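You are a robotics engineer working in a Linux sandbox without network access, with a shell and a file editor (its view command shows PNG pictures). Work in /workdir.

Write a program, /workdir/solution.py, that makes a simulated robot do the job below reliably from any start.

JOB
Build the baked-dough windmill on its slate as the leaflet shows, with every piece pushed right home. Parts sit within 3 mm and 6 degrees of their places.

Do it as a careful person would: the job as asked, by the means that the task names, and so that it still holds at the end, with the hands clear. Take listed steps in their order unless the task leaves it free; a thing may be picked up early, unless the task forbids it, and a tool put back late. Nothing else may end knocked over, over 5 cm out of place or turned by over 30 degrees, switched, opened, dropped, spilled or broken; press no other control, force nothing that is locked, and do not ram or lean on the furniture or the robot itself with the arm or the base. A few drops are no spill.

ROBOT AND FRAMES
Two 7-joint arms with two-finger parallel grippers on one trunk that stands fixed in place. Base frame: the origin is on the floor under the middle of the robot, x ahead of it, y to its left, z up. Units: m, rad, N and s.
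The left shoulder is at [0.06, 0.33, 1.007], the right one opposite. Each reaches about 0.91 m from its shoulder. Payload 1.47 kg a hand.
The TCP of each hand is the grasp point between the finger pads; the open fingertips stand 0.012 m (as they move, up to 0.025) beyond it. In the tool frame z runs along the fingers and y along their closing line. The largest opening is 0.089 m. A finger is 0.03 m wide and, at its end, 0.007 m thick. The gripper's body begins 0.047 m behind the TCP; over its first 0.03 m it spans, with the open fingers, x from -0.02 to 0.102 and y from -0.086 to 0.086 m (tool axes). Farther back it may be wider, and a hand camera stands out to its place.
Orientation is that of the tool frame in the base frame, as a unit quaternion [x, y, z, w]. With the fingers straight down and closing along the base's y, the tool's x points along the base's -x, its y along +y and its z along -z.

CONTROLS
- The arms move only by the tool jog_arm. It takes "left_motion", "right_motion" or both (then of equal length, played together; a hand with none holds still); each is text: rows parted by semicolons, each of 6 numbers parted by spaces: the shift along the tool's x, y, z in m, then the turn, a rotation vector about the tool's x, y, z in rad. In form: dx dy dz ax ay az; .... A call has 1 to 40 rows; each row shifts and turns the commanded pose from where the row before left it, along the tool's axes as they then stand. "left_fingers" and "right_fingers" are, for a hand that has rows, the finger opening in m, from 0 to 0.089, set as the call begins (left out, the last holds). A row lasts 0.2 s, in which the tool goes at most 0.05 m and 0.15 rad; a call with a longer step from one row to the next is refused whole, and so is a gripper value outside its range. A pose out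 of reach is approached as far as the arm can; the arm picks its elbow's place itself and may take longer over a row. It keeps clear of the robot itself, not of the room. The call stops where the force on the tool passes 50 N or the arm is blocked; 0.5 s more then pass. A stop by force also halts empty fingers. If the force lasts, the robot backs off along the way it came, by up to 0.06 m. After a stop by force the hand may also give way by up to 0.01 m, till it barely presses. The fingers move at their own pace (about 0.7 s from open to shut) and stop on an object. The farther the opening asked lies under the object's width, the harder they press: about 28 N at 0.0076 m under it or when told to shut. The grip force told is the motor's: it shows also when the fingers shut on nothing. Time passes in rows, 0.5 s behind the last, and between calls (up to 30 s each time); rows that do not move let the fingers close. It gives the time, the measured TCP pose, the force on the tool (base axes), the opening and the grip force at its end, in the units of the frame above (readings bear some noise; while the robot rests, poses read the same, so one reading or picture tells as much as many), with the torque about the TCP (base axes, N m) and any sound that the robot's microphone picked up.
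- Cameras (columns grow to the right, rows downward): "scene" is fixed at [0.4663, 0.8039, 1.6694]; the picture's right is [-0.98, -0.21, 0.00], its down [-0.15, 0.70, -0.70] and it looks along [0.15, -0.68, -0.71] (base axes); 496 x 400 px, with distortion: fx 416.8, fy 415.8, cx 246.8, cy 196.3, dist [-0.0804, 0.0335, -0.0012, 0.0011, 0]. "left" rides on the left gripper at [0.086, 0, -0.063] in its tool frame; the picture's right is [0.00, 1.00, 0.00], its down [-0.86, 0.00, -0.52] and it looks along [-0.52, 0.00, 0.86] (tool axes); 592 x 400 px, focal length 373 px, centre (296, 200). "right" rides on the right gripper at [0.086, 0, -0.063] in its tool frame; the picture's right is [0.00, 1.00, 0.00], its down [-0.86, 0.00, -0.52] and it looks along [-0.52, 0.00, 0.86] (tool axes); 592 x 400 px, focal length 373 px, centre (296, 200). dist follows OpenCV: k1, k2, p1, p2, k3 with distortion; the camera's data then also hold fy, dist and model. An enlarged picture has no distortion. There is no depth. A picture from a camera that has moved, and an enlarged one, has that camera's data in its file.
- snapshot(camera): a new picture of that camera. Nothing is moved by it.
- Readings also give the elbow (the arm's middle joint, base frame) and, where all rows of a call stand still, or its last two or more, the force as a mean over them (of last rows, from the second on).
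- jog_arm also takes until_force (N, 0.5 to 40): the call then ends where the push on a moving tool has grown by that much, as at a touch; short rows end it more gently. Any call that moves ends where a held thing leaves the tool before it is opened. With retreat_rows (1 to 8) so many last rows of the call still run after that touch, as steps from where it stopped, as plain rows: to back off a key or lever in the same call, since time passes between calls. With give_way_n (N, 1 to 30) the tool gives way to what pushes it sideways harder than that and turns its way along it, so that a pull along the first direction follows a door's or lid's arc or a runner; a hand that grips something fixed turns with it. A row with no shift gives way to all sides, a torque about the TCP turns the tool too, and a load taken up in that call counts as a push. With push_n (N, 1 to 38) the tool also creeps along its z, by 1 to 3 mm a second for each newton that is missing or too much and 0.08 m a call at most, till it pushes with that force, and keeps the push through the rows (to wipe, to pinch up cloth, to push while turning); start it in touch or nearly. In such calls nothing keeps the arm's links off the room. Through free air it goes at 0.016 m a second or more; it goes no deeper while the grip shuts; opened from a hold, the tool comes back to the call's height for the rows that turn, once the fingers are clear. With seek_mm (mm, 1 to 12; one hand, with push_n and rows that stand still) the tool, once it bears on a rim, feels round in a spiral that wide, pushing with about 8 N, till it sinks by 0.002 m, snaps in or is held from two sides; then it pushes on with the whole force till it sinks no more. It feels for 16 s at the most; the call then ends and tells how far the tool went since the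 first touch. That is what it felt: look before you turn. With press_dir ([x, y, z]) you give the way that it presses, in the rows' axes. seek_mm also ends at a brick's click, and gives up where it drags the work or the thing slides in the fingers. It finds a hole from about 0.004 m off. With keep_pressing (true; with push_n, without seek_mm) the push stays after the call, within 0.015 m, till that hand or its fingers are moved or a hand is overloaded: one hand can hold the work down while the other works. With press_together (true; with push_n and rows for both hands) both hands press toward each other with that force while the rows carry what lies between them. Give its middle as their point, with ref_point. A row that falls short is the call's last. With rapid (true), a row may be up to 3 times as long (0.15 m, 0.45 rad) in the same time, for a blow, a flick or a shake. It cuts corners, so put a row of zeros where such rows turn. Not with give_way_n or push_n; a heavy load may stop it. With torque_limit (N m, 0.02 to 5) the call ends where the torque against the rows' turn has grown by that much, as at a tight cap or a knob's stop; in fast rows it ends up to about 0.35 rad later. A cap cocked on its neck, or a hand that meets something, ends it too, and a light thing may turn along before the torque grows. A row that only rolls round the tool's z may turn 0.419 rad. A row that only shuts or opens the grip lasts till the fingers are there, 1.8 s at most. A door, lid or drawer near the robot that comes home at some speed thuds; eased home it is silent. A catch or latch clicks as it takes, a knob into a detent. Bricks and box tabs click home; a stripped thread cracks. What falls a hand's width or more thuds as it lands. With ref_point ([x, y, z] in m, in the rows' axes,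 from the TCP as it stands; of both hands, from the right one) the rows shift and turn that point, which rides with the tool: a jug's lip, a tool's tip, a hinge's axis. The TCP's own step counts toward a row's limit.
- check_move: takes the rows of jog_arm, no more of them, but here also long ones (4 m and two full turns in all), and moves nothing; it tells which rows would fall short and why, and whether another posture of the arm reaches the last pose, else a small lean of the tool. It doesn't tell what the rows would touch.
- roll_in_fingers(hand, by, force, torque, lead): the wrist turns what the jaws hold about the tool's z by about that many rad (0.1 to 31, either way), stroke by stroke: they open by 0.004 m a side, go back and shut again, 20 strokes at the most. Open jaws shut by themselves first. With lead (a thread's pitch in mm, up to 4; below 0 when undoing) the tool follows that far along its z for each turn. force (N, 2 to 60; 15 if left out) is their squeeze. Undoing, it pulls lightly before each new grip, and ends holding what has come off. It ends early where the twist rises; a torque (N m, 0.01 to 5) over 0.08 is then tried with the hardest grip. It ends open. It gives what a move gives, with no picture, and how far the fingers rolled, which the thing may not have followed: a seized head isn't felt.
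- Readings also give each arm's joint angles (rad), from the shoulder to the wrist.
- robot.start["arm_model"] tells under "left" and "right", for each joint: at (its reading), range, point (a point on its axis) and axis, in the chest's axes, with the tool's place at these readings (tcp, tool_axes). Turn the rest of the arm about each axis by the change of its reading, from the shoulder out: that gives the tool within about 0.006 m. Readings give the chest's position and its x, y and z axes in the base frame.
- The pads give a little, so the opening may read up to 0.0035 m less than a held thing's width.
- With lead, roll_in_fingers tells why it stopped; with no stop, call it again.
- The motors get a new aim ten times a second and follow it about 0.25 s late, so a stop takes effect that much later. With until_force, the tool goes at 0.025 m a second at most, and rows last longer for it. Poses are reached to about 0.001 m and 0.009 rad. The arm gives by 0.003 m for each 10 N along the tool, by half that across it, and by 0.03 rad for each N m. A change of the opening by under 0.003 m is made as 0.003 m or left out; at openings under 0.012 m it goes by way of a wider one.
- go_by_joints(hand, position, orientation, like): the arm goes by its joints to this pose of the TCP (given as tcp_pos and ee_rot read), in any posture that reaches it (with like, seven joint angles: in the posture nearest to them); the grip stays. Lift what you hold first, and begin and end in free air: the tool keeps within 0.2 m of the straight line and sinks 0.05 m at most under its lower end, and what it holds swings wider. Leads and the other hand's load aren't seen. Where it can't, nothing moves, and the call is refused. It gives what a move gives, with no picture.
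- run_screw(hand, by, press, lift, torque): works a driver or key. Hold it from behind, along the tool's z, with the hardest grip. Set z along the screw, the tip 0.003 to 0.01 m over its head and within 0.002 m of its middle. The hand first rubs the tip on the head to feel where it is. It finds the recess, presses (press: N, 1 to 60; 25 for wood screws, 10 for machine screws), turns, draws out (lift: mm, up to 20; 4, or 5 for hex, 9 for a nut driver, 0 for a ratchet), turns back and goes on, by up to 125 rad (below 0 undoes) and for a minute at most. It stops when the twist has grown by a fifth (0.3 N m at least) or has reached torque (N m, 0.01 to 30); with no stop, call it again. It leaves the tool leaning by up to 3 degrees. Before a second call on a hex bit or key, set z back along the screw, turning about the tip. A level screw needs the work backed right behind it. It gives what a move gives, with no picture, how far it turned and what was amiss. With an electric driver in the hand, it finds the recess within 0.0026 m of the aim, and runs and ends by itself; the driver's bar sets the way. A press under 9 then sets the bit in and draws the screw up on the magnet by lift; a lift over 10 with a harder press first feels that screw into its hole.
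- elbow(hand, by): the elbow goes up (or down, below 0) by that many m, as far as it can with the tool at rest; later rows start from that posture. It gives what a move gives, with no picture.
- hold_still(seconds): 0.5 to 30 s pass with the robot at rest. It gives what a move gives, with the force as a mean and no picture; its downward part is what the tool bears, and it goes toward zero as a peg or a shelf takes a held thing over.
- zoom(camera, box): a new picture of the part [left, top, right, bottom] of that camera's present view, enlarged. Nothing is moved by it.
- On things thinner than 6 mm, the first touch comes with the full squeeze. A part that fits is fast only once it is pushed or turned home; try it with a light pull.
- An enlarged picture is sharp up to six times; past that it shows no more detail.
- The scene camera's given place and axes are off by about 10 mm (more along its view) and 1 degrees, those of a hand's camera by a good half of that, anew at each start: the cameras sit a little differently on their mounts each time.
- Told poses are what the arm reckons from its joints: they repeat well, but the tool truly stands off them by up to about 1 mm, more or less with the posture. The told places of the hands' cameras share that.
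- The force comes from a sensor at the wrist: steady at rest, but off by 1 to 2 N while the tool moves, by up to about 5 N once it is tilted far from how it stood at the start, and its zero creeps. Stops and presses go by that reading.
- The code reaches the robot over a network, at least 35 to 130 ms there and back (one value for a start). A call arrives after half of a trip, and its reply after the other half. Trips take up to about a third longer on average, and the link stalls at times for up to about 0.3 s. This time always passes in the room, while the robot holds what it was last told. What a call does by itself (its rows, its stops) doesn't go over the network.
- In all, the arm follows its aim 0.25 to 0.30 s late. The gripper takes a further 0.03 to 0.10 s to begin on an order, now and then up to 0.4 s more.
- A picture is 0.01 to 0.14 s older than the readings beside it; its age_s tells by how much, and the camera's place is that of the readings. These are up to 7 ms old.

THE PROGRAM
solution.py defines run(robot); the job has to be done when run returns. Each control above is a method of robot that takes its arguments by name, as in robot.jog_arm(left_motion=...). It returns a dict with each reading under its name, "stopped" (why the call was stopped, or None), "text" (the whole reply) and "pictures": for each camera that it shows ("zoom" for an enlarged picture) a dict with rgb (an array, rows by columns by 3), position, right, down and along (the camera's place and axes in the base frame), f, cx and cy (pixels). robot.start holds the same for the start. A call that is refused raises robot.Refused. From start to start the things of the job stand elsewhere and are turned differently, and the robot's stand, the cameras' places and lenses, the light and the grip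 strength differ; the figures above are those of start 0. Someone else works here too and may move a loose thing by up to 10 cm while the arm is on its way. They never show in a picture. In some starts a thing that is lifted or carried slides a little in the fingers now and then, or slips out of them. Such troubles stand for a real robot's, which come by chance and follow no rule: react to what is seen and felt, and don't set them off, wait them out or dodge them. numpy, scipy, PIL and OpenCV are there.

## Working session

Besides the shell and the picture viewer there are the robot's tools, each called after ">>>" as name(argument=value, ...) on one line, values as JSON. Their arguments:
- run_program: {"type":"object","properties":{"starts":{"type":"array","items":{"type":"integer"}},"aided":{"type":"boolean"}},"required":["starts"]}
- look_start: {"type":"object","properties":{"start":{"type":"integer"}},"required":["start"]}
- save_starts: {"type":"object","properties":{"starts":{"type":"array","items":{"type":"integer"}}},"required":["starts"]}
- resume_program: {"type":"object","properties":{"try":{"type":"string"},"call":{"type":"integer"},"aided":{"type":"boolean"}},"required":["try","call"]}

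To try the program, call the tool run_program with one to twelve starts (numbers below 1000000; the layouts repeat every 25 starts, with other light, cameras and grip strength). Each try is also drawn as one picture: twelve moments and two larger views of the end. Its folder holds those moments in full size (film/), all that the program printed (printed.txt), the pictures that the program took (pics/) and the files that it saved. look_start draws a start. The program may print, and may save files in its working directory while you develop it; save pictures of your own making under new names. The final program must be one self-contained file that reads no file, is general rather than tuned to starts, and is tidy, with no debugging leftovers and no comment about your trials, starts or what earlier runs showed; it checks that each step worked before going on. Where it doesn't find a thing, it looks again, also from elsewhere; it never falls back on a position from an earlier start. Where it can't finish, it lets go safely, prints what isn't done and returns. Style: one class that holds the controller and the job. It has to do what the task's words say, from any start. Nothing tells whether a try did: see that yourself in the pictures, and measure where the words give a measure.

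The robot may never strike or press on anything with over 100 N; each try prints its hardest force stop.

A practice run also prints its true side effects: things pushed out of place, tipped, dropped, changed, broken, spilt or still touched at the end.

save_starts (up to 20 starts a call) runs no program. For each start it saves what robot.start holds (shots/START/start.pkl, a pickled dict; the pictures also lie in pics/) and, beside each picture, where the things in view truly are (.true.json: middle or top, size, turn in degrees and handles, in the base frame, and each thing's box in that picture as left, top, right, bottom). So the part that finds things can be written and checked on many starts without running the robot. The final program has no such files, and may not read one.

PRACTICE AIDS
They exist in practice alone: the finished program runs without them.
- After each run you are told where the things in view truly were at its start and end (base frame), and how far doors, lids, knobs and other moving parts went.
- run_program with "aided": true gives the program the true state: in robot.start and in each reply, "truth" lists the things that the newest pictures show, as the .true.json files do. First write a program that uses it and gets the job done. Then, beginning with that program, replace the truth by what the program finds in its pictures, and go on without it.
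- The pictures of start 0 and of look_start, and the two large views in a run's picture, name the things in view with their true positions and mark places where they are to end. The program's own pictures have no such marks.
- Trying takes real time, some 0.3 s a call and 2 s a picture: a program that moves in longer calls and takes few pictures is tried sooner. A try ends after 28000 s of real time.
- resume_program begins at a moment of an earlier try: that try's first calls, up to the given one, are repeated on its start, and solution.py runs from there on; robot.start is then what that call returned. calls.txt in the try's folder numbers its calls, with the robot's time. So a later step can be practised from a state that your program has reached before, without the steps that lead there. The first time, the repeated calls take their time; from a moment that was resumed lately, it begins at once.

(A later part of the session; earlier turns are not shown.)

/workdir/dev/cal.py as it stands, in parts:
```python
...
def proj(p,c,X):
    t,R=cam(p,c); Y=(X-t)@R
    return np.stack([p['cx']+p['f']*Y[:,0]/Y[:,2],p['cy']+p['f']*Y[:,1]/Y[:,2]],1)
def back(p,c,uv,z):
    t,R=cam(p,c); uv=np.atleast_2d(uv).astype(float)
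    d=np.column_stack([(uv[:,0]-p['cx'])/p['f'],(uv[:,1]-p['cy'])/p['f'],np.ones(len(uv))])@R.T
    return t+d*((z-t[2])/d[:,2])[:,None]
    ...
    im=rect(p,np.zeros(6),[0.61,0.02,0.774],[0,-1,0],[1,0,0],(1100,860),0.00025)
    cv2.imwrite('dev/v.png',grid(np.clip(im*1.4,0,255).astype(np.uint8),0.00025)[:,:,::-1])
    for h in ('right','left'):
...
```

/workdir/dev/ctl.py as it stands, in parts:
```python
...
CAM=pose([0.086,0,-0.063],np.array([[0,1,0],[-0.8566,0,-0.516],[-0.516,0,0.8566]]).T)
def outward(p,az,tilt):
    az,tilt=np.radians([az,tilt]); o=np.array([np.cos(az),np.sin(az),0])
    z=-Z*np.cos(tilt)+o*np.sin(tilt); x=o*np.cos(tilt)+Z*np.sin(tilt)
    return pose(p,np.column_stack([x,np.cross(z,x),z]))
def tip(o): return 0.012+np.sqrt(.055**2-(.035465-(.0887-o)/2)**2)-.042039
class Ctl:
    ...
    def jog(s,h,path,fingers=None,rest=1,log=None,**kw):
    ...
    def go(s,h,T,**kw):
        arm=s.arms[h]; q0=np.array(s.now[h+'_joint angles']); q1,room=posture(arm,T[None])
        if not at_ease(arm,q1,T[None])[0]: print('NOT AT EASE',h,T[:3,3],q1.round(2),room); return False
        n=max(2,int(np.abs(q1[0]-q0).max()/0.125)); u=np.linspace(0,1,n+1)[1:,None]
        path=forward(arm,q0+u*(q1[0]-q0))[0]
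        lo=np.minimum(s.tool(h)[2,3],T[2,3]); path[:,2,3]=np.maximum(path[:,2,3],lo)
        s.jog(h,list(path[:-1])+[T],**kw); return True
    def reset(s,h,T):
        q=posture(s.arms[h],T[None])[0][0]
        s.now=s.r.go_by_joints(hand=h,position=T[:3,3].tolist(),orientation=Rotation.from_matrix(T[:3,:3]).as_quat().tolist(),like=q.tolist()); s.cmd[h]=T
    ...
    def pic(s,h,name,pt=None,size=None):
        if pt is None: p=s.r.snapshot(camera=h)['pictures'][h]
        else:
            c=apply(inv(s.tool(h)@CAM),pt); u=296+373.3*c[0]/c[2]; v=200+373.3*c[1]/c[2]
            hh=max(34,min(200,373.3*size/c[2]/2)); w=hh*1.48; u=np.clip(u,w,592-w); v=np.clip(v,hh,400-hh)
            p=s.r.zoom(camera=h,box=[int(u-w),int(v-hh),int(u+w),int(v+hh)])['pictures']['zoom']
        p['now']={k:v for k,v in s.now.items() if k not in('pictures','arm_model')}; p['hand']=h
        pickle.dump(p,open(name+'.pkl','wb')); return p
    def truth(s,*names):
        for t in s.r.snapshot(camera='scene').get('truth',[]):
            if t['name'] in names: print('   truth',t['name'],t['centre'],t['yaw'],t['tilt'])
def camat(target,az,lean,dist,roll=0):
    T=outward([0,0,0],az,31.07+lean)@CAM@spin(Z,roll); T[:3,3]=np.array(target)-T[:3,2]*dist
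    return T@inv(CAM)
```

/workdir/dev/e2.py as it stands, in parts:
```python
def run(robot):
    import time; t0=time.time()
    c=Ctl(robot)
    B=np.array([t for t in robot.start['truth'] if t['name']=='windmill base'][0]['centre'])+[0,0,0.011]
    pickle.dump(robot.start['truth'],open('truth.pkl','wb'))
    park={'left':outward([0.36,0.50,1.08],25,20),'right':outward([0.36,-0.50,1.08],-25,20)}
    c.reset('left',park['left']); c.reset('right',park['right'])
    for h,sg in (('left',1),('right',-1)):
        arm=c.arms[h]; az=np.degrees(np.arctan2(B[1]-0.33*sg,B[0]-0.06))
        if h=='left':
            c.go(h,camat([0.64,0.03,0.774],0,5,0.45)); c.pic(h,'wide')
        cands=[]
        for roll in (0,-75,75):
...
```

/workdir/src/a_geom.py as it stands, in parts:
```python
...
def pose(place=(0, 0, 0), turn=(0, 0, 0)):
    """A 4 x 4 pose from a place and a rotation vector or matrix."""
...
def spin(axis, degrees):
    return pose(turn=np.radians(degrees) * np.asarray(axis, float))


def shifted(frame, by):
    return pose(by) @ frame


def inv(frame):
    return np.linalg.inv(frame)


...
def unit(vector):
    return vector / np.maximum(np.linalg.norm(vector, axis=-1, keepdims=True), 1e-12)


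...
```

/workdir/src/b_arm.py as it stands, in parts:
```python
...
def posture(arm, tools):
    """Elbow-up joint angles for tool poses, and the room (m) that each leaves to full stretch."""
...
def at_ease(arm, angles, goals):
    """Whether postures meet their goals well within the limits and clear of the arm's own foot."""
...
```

```bash
cd /workdir; ls runs; tail -qn 2 runs/0[12]*/printed.txt | cut -c1-150
```

```text
002_start1
004_start1
005_start1
006_start1
007_start1
008_start1
009_start1
010_start1
011_start0
011_start1
011_start12
011_start18
011_start19
011_start2
011_start21
011_start23
011_start4
011_start7
011_start8
011_start9
   truth windmill base [0.61, 0.021, 0.763] -90.0 0
   truth two-window wall [0.67, 0.022, 0.795] -89.0 0
real 82.00186777114868
real 79.59309577941895
real 92.73277711868286
real 93.52249431610107
real 96.7170193195343
real 78.64815664291382
real 92.6842269897461
real 100.0626630783081
real 94.32148933410645
real 94.59680938720703
real 81.55182886123657
real 92.71304297447205
```

```bash
cd /workdir
cat > dev/t.py <<'E'
import sys; sys.path.insert(0,'dev')
from cal import *
ims=[]
for s in (2,4,7,9,18,19,21,23):
    D=f'runs/011_start{s}/'; B=np.array(pickle.load(open(D+'truth.pkl','rb'))[0]['centre'])
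    o=B+[-0.08,0.02,0]; n=(960,440); res=0.0011
    best=np.full(n[::-1],1e9); M=np.zeros((n[1],n[0],3),np.uint8)
    j,i=np.meshgrid(np.arange(n[0]),np.arange(n[1]))
    W=o+(j.ravel()-n[0]/2)[:,None]*res*np.array([0,-1,0])-(i.ravel()-n[1]/2)[:,None]*res*np.array([1,0,0])
    for f in glob.glob(D+'sur_*.pkl')+[D+'cal_left1.pkl']:
        p=pickle.load(open(f,'rb')); uv=proj(p,np.zeros(6),W).reshape(n[1],n[0],2).astype(np.float32)
        d=np.hypot(uv[...,0]-296,uv[...,1]-170); d[(uv[...,0]<0)|(uv[...,0]>591)|(uv[...,1]<0)|(uv[...,1]>399)]=1e9
        d[(uv[...,1]>265)&(abs(uv[...,0]-296)>120)]+=500
        im=cv2.remap(p['rgb'],uv[...,0],uv[...,1],1); m=d<best; M[m]=im[m]; best[m]=d[m]
    M=np.clip(M*1.25,0,255).astype(np.uint8); cv2.putText(M,str(s),(5,25),0,1,(255,255,255),2); ims.append(M)
cv2.imwrite('dev/v.png',np.vstack([np.hstack(ims[i:i+2]) for i in range(0,8,2)])[:,:,::-1])
E
python3 dev/t.py
```

```text
(no output)
```

View /workdir/dev/v.png

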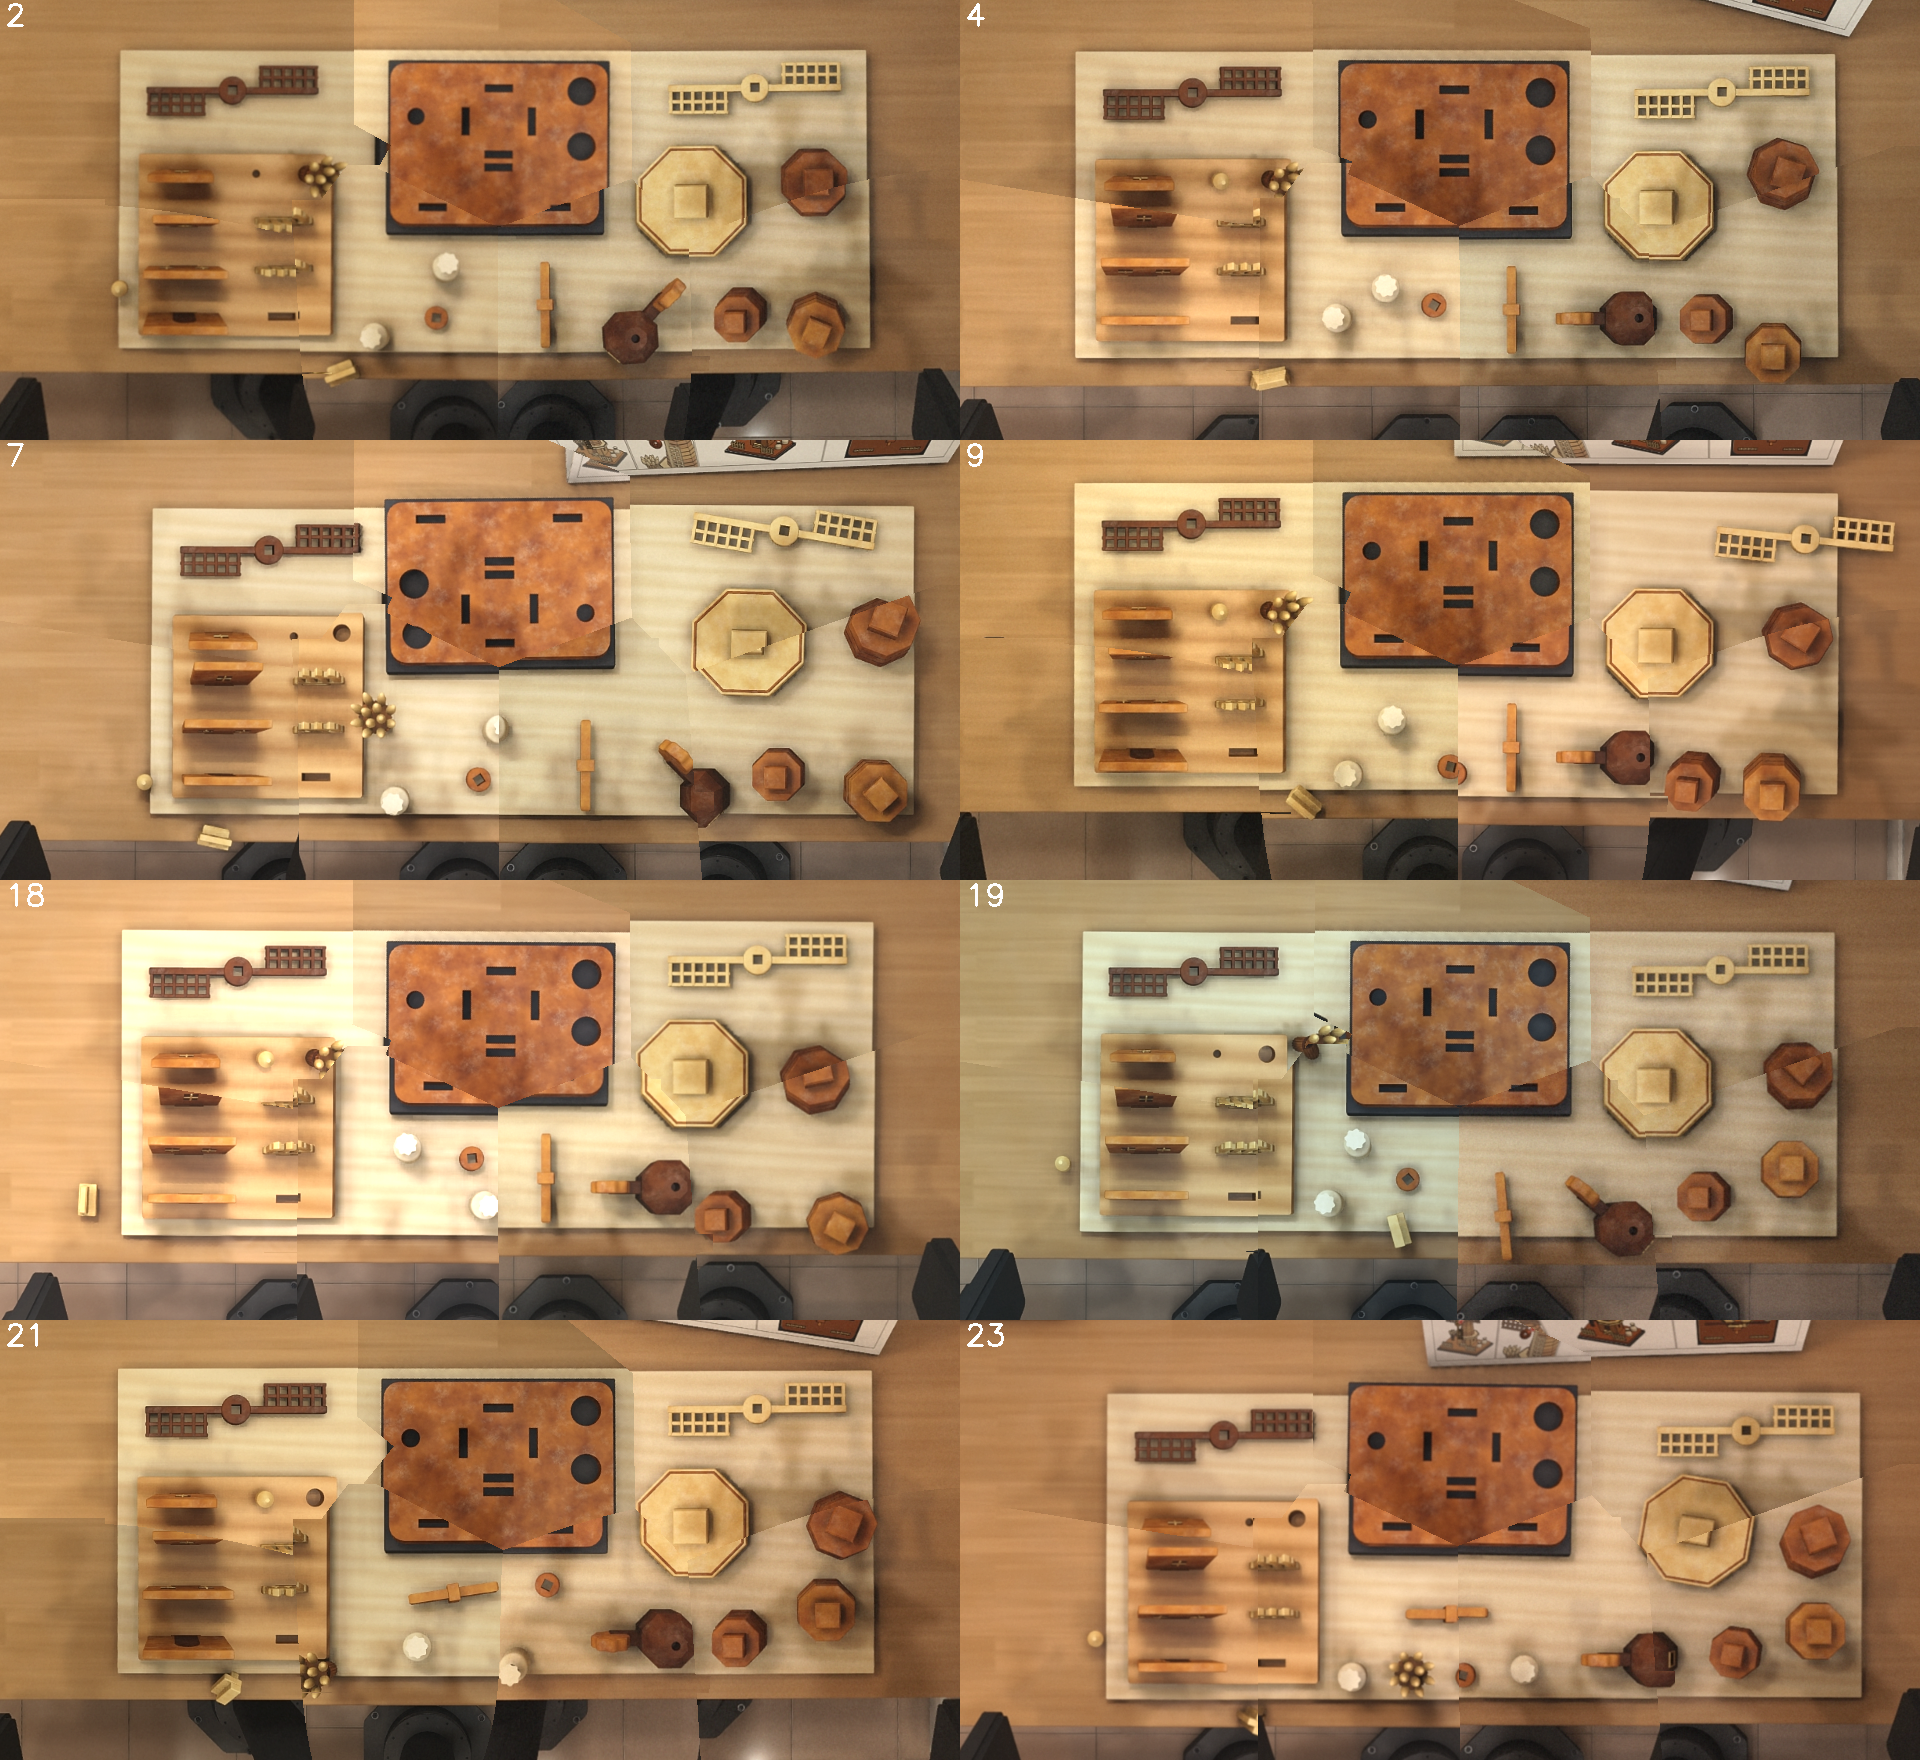

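```bash
cd /workdir
python3 - <<'E'
import sys; sys.path.insert(0,'dev')
from cal import *
p=pickle.load(open('runs/006_start1/t4.pkl','rb')); c=np.load('dev/cal1_left.npy'); print('cap',back(p,c,[323,96],0.762))
p=pickle.load(open('runs/006_start1/t6.pkl','rb')); print('dsail',back(p,c,[237,328],0.762))
p=pickle.load(open('runs/006_start1/t1.pkl','rb')); c=np.load('dev/cal1_right.npy'); print('roof',back(p,c,[254,127],0.795),'axle',back(p,c,[[424,8],[437,85],[451,161]],0.765))
E
cat > dev/e3.py <<'E'
def viewpose(c,h,target,d,dist):
    d=unit(np.array(d,float)); best=None; q0=np.array(c.now[h+'_joint angles'])
    for roll in range(0,360,15):
        x=unit(np.cross(d,Z)); T=pose(np.array(target)-d*dist,np.column_stack([x,np.cross(d,x),d]))@spin(Z,roll)@inv(CAM)
        q,room=posture(c.arms[h],T[None])
        if at_ease(c.arms[h],q,T[None])[0] and room[0]>0.02 and (T[2,3]-0.25*T[2,2])>0.97:
            k=np.abs(q[0]-q0).sum()
            if best is None or k<best[0]: best=(k,T)
    return best[1]
def gpose(xy,low,w,az): return outward([xy[0],xy[1],low+tip(w)],az,0)
def pick(c,h,G,w,lift=0.1):
    c.go(h,shifted(G,[0,0,0.1]),fingers=min(0.089,w+0.014),rest=0); c.jog(h,[shifted(G,[0,0,0.02])],rest=0); c.jog(h,[G],_step=0.01)
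    c.jog(h,[],fingers=0.0,log='grip'); c.jog(h,[shifted(G,[0,0,0.015])],_step=0.008,rest=0); c.jog(h,[shifted(G,[0,0,lift])],rest=0)
def put(c,h,P,w,name,high=0.08):
    c.go(h,shifted(P,[0,0,high]),rest=0); c.jog(h,[shifted(P,[0,0,0.018])],rest=2)
    c.jog(h,[shifted(P,[0,0,-0.012])],log='insert '+name+str(P[:3,3].round(4)),_step=0.003,until_force=8); c.truth(name)
    c.jog(h,[],fingers=min(0.089,w+0.012)); c.jog(h,[shifted(P,[0,0,high])],rest=0); c.truth(name,'windmill base')
def run(robot):
    c=Ctl(robot); L=robot.start['left_tcp_pos']
    mode='L' if abs(L[0]-0.4103)+abs(L[1]-0.2155)<0.001 else 'R' if abs(L[0]-0.434)+abs(L[1]-0.3101)<0.001 else 'A'
    park={'left':outward([0.36,0.50,1.08],25,20),'right':outward([0.36,-0.50,1.08],-25,20)}
    c.reset('left',park['left']); c.reset('right',park['right']); B=np.array([0.61,0.02,0.774])
    S=np.array([0.47,0.0,1.04])
    if mode!='A':
        h,v,sg=('left','right',1) if mode=='L' else ('right','left',-1)
        az=np.degrees(np.arctan2(B[1]+0.33*sg,B[0]-0.06))
        for i,roll in enumerate((-75,0,75)): c.go(v,camat(B,az,0,0.31,roll)); c.pic(v,f'cal_{v}{i}')
        c.go(v,camat(B,az,-20,0.25,0)); c.pic(v,f'cal_{v}3')
        c.go(v,park[v])
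        if mode=='L': items=[('door',(0.422,0.365),0.806,0.008,-90,0.09),('two',(0.474,0.365),0.806,0.008,-90,0.09),('one',(0.526,0.365),0.806,0.008,-90,0.09),('fence',(0.474,0.255),0.790,0.008,-90,0.07),('sack',(0.479,0.139),0.765,0.03,0,0.07),('step',(0.39,0.434),0.767,0.036,97,0.05),('sheaf',(0.578,0.228),0.81,0.04,-90,0.1),('finial',(0.578,0.284),0.778,0.018,-90,0.06)]
        else: items=[('deck',(0.55,-0.2),0.771,0.035,0,0.1),('large',(0.542,-0.336),0.785,0.032,-1,0.07),('medium',(0.425,-0.345),0.785,0.027,-30,0.07),('small',(0.425,-0.252),0.785,0.022,0,0.07),('roof',(0.441,-0.129),0.76,0.056,93,0.1),('axle',(0.41,-0.023),0.755,0.017,10,0.08),('lsail',(0.675,-0.265),0.754,0.03,90,0.15)]
        V=viewpose(c,v,S,[0,sg,0],0.27); c.go(v,V)
        for n,xy,low,w,az,sz in items:
            G=gpose(xy,low,w,az); pick(c,h,G,w)
            for i,(a,t) in enumerate(((-90*sg,0),(0,0),(-90*sg,55))):
                T=outward([0,0,0],a,t); T[:3,3]=S-T[:3,2]*0.03
                if c.go(h,T): c.pic(v,f'{n}_{i}',S+T[:3,2]*0.008,sz)
                if i==0: c.pic(h,f'{n}_own')
            c.go(h,shifted(G,[0,0,0.1]),rest=0); c.jog(h,[shifted(G,[0,0,0.018])],rest=2); c.jog(h,[shifted(G,[0,0,-0.002])],_step=0.004,until_force=4)
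            c.jog(h,[],fingers=min(0.089,w+0.012)); c.jog(h,[shifted(G,[0,0,0.1])],rest=0)
        return
    W=lambda X_,Y_:(0.61+Y_/1000,0.02-X_/1000)
    for n,xy,low,w,az,to,dz,az2 in [('two-window wall',(0.474,0.365),0.802,0.008,-90,W(0,61),0.008,-90),('door wall',(0.422,0.365),0.802,0.008,-90,W(0,-11),0.008,-90),
        ('one-window wall',(0.526,0.365),0.802,0.008,-90,W(36,25),0.008,0),('one-window wall',(0.578,0.365),0.802,0.008,-90,W(-36,25),0.008,0),
        ('little flour sack',(0.479,0.139),0.765,0.03,-90,W(90,58),0.012,-90),('wheat sheaf',(0.578,0.228),0.81,0.04,-90,W(-90,30),0.008,-90),('picket fence',(0.474,0.255),0.785,0.008,-90,W(-72,-70),0.008,-90)]:
        pick(c,'left',gpose(xy,low,w,az),w); put(c,'left',gpose(to,low+dz,w,az2),w,n)
    c.go('left',park['left'])
    for n,xy,low,w,az,dz,az2 in [('gallery deck',(0.55,-0.2),0.771,0.035,0,0.065,0),('large tower storey',(0.542,-0.336),0.768,0.068,-1,0.083,0),('medium tower storey',(0.425,-0.345),0.768,0.06,-30,0.115,0),('small tower storey',(0.425,-0.252),0.768,0.052,0,0.147,0),('dark windmill roof',(0.441,-0.129),0.76,0.056,93,0.179,0)]:
        pick(c,'right',gpose(xy,low,w,az),w,lift=dz+0.05); put(c,'right',gpose(W(0,25),low+dz,w,az2),w,n,high=0.05)
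    c.go('right',park['right'])
    for i,d in enumerate(([1,0,-0.1],[0.5,-1,-0.3],[0.1,0,-1])):
        try: V=viewpose(c,'left',[0.635,0.02,0.93],d,0.25)
        except Exception: continue
        c.go('left',shifted(V,[0,0,0.03])); c.jog('left',[V]); c.pic('left',f'tower{i}'); c.pic('left',f'towerz{i}',[0.625,0.02,0.95],0.08)
E
cat src/a_geom.py src/b_arm.py dev/ctl.py dev/e3.py > solution.py
```

```text
cap [[0.41442993 0.17146368 0.762     ]]
dsail [[0.67215228 0.31337564 0.762     ]]
roof [[ 0.44448169 -0.12836959  0.795     ]] axle [[ 0.36820512 -0.0304472   0.765     ]
 [ 0.4141633  -0.02285379  0.765     ]
 [ 0.45948738 -0.01467337  0.765     ]]
```

```bash
cd /workdir && ls -la . dev src runs | head -120
```

```text
.:
total 60
drwxr-xr-x  8 agent agent  4096 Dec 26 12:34 .
drwxr-xr-x 22 root  root   4096 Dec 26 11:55 ..
drwxr-xr-x  2 agent agent  4096 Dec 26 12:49 dev
drwxr-xr-x  2 agent agent  4096 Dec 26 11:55 pics
drwxr-xr-x 22 agent agent  4096 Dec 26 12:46 runs
drwxr-xr-x 30 agent agent  4096 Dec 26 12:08 shots
-rw-r--r--  1 agent agent 20100 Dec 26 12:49 solution.py
drwxr-xr-x  2 agent agent  4096 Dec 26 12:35 src
drwxr-xr-x  3 agent agent  4096 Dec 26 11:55 start0
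-rw-r--r--  1 agent agent   769 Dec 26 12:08 summ.py

dev:
total 21020
drwxr-xr-x 2 agent agent    4096 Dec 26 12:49 .
drwxr-xr-x 8 agent agent    4096 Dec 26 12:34 ..
-rw-r--r-- 1 agent agent    3136 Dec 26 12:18 base.py
-rw-r--r-- 1 agent agent    4738 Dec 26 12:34 basefit.py
-rw-r--r-- 1 agent agent    2160 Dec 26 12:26 cal.py
-rw-r--r-- 1 agent agent     176 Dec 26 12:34 cal1_left.npy
-rw-r--r-- 1 agent agent     176 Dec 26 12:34 cal1_right.npy
-rw-r--r-- 1 agent agent    3870 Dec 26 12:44 ctl.py
-rw-r--r-- 1 agent agent    2494 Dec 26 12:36 e1.py
-rw-r--r-- 1 agent agent    1736 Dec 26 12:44 e2.py
-rw-r--r-- 1 agent agent    4768 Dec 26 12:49 e3.py
-rw-r--r-- 1 agent agent    1826 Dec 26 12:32 kin.py
-rw-r--r-- 1 agent agent 8240038 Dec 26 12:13 leaf.png
-rw-r--r-- 1 agent agent 1331942 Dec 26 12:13 leaf_a.png
-rw-r--r-- 1 agent agent 1392673 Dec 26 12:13 leaf_b.png
-rw-r--r-- 1 agent agent 1417946 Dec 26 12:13 leaf_c.png
-rw-r--r-- 1 agent agent 1070463 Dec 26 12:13 leaf_d.png
-rw-r--r-- 1 agent agent 1828152 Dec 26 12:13 leaf_e.png
-rw-r--r-- 1 agent agent 1413352 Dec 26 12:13 leaf_f.png
-rw-r--r-- 1 agent agent    1059 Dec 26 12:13 mosaic.py
-rw-r--r-- 1 agent agent    1085 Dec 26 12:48 t.py
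-rw-r--r-- 1 agent agent 4743002 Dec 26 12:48 v.png

runs:
total 88
drwxr-xr-x 22 agent agent 4096 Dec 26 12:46 .
drwxr-xr-x  8 agent agent 4096 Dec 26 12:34 ..
drwxr-xr-x  3 agent agent 4096 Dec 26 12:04 002_start1
drwxr-xr-x  4 agent agent 4096 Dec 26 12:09 004_start1
drwxr-xr-x  4 agent agent 4096 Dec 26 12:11 005_start1
drwxr-xr-x  4 agent agent 4096 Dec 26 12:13 006_start1
drwxr-xr-x  4 agent agent 4096 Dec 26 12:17 007_start1
drwxr-xr-x  4 agent agent 4096 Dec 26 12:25 008_start1
drwxr-xr-x  4 agent agent 4096 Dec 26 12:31 009_start1
drwxr-xr-x  4 agent agent 4096 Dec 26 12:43 010_start1
drwxr-xr-x  4 agent agent 4096 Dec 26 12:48 011_start0
drwxr-xr-x  4 agent agent 4096 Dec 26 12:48 011_start1
drwxr-xr-x  4 agent agent 4096 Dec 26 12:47 011_start12
drwxr-xr-x  4 agent agent 4096 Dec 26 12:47 011_start18
drwxr-xr-x  4 agent agent 4096 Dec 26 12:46 011_start19
drwxr-xr-x  4 agent agent 4096 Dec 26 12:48 011_start2
drwxr-xr-x  4 agent agent 4096 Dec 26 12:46 011_start21
drwxr-xr-x  4 agent agent 4096 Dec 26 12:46 011_start23
drwxr-xr-x  4 agent agent 4096 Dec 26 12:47 011_start4
drwxr-xr-x  4 agent agent 4096 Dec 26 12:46 011_start7
drwxr-xr-x  4 agent agent 4096 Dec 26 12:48 011_start8
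drwxr-xr-x  4 agent agent 4096 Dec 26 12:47 011_start9

src:
total 24
drwxr-xr-x 2 agent agent 4096 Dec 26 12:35 .
drwxr-xr-x 8 agent agent 4096 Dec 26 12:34 ..
-rw-r--r-- 1 agent agent 7253 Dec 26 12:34 a_geom.py
-rw-r--r-- 1 agent agent 4209 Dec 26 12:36 b_arm.py
```

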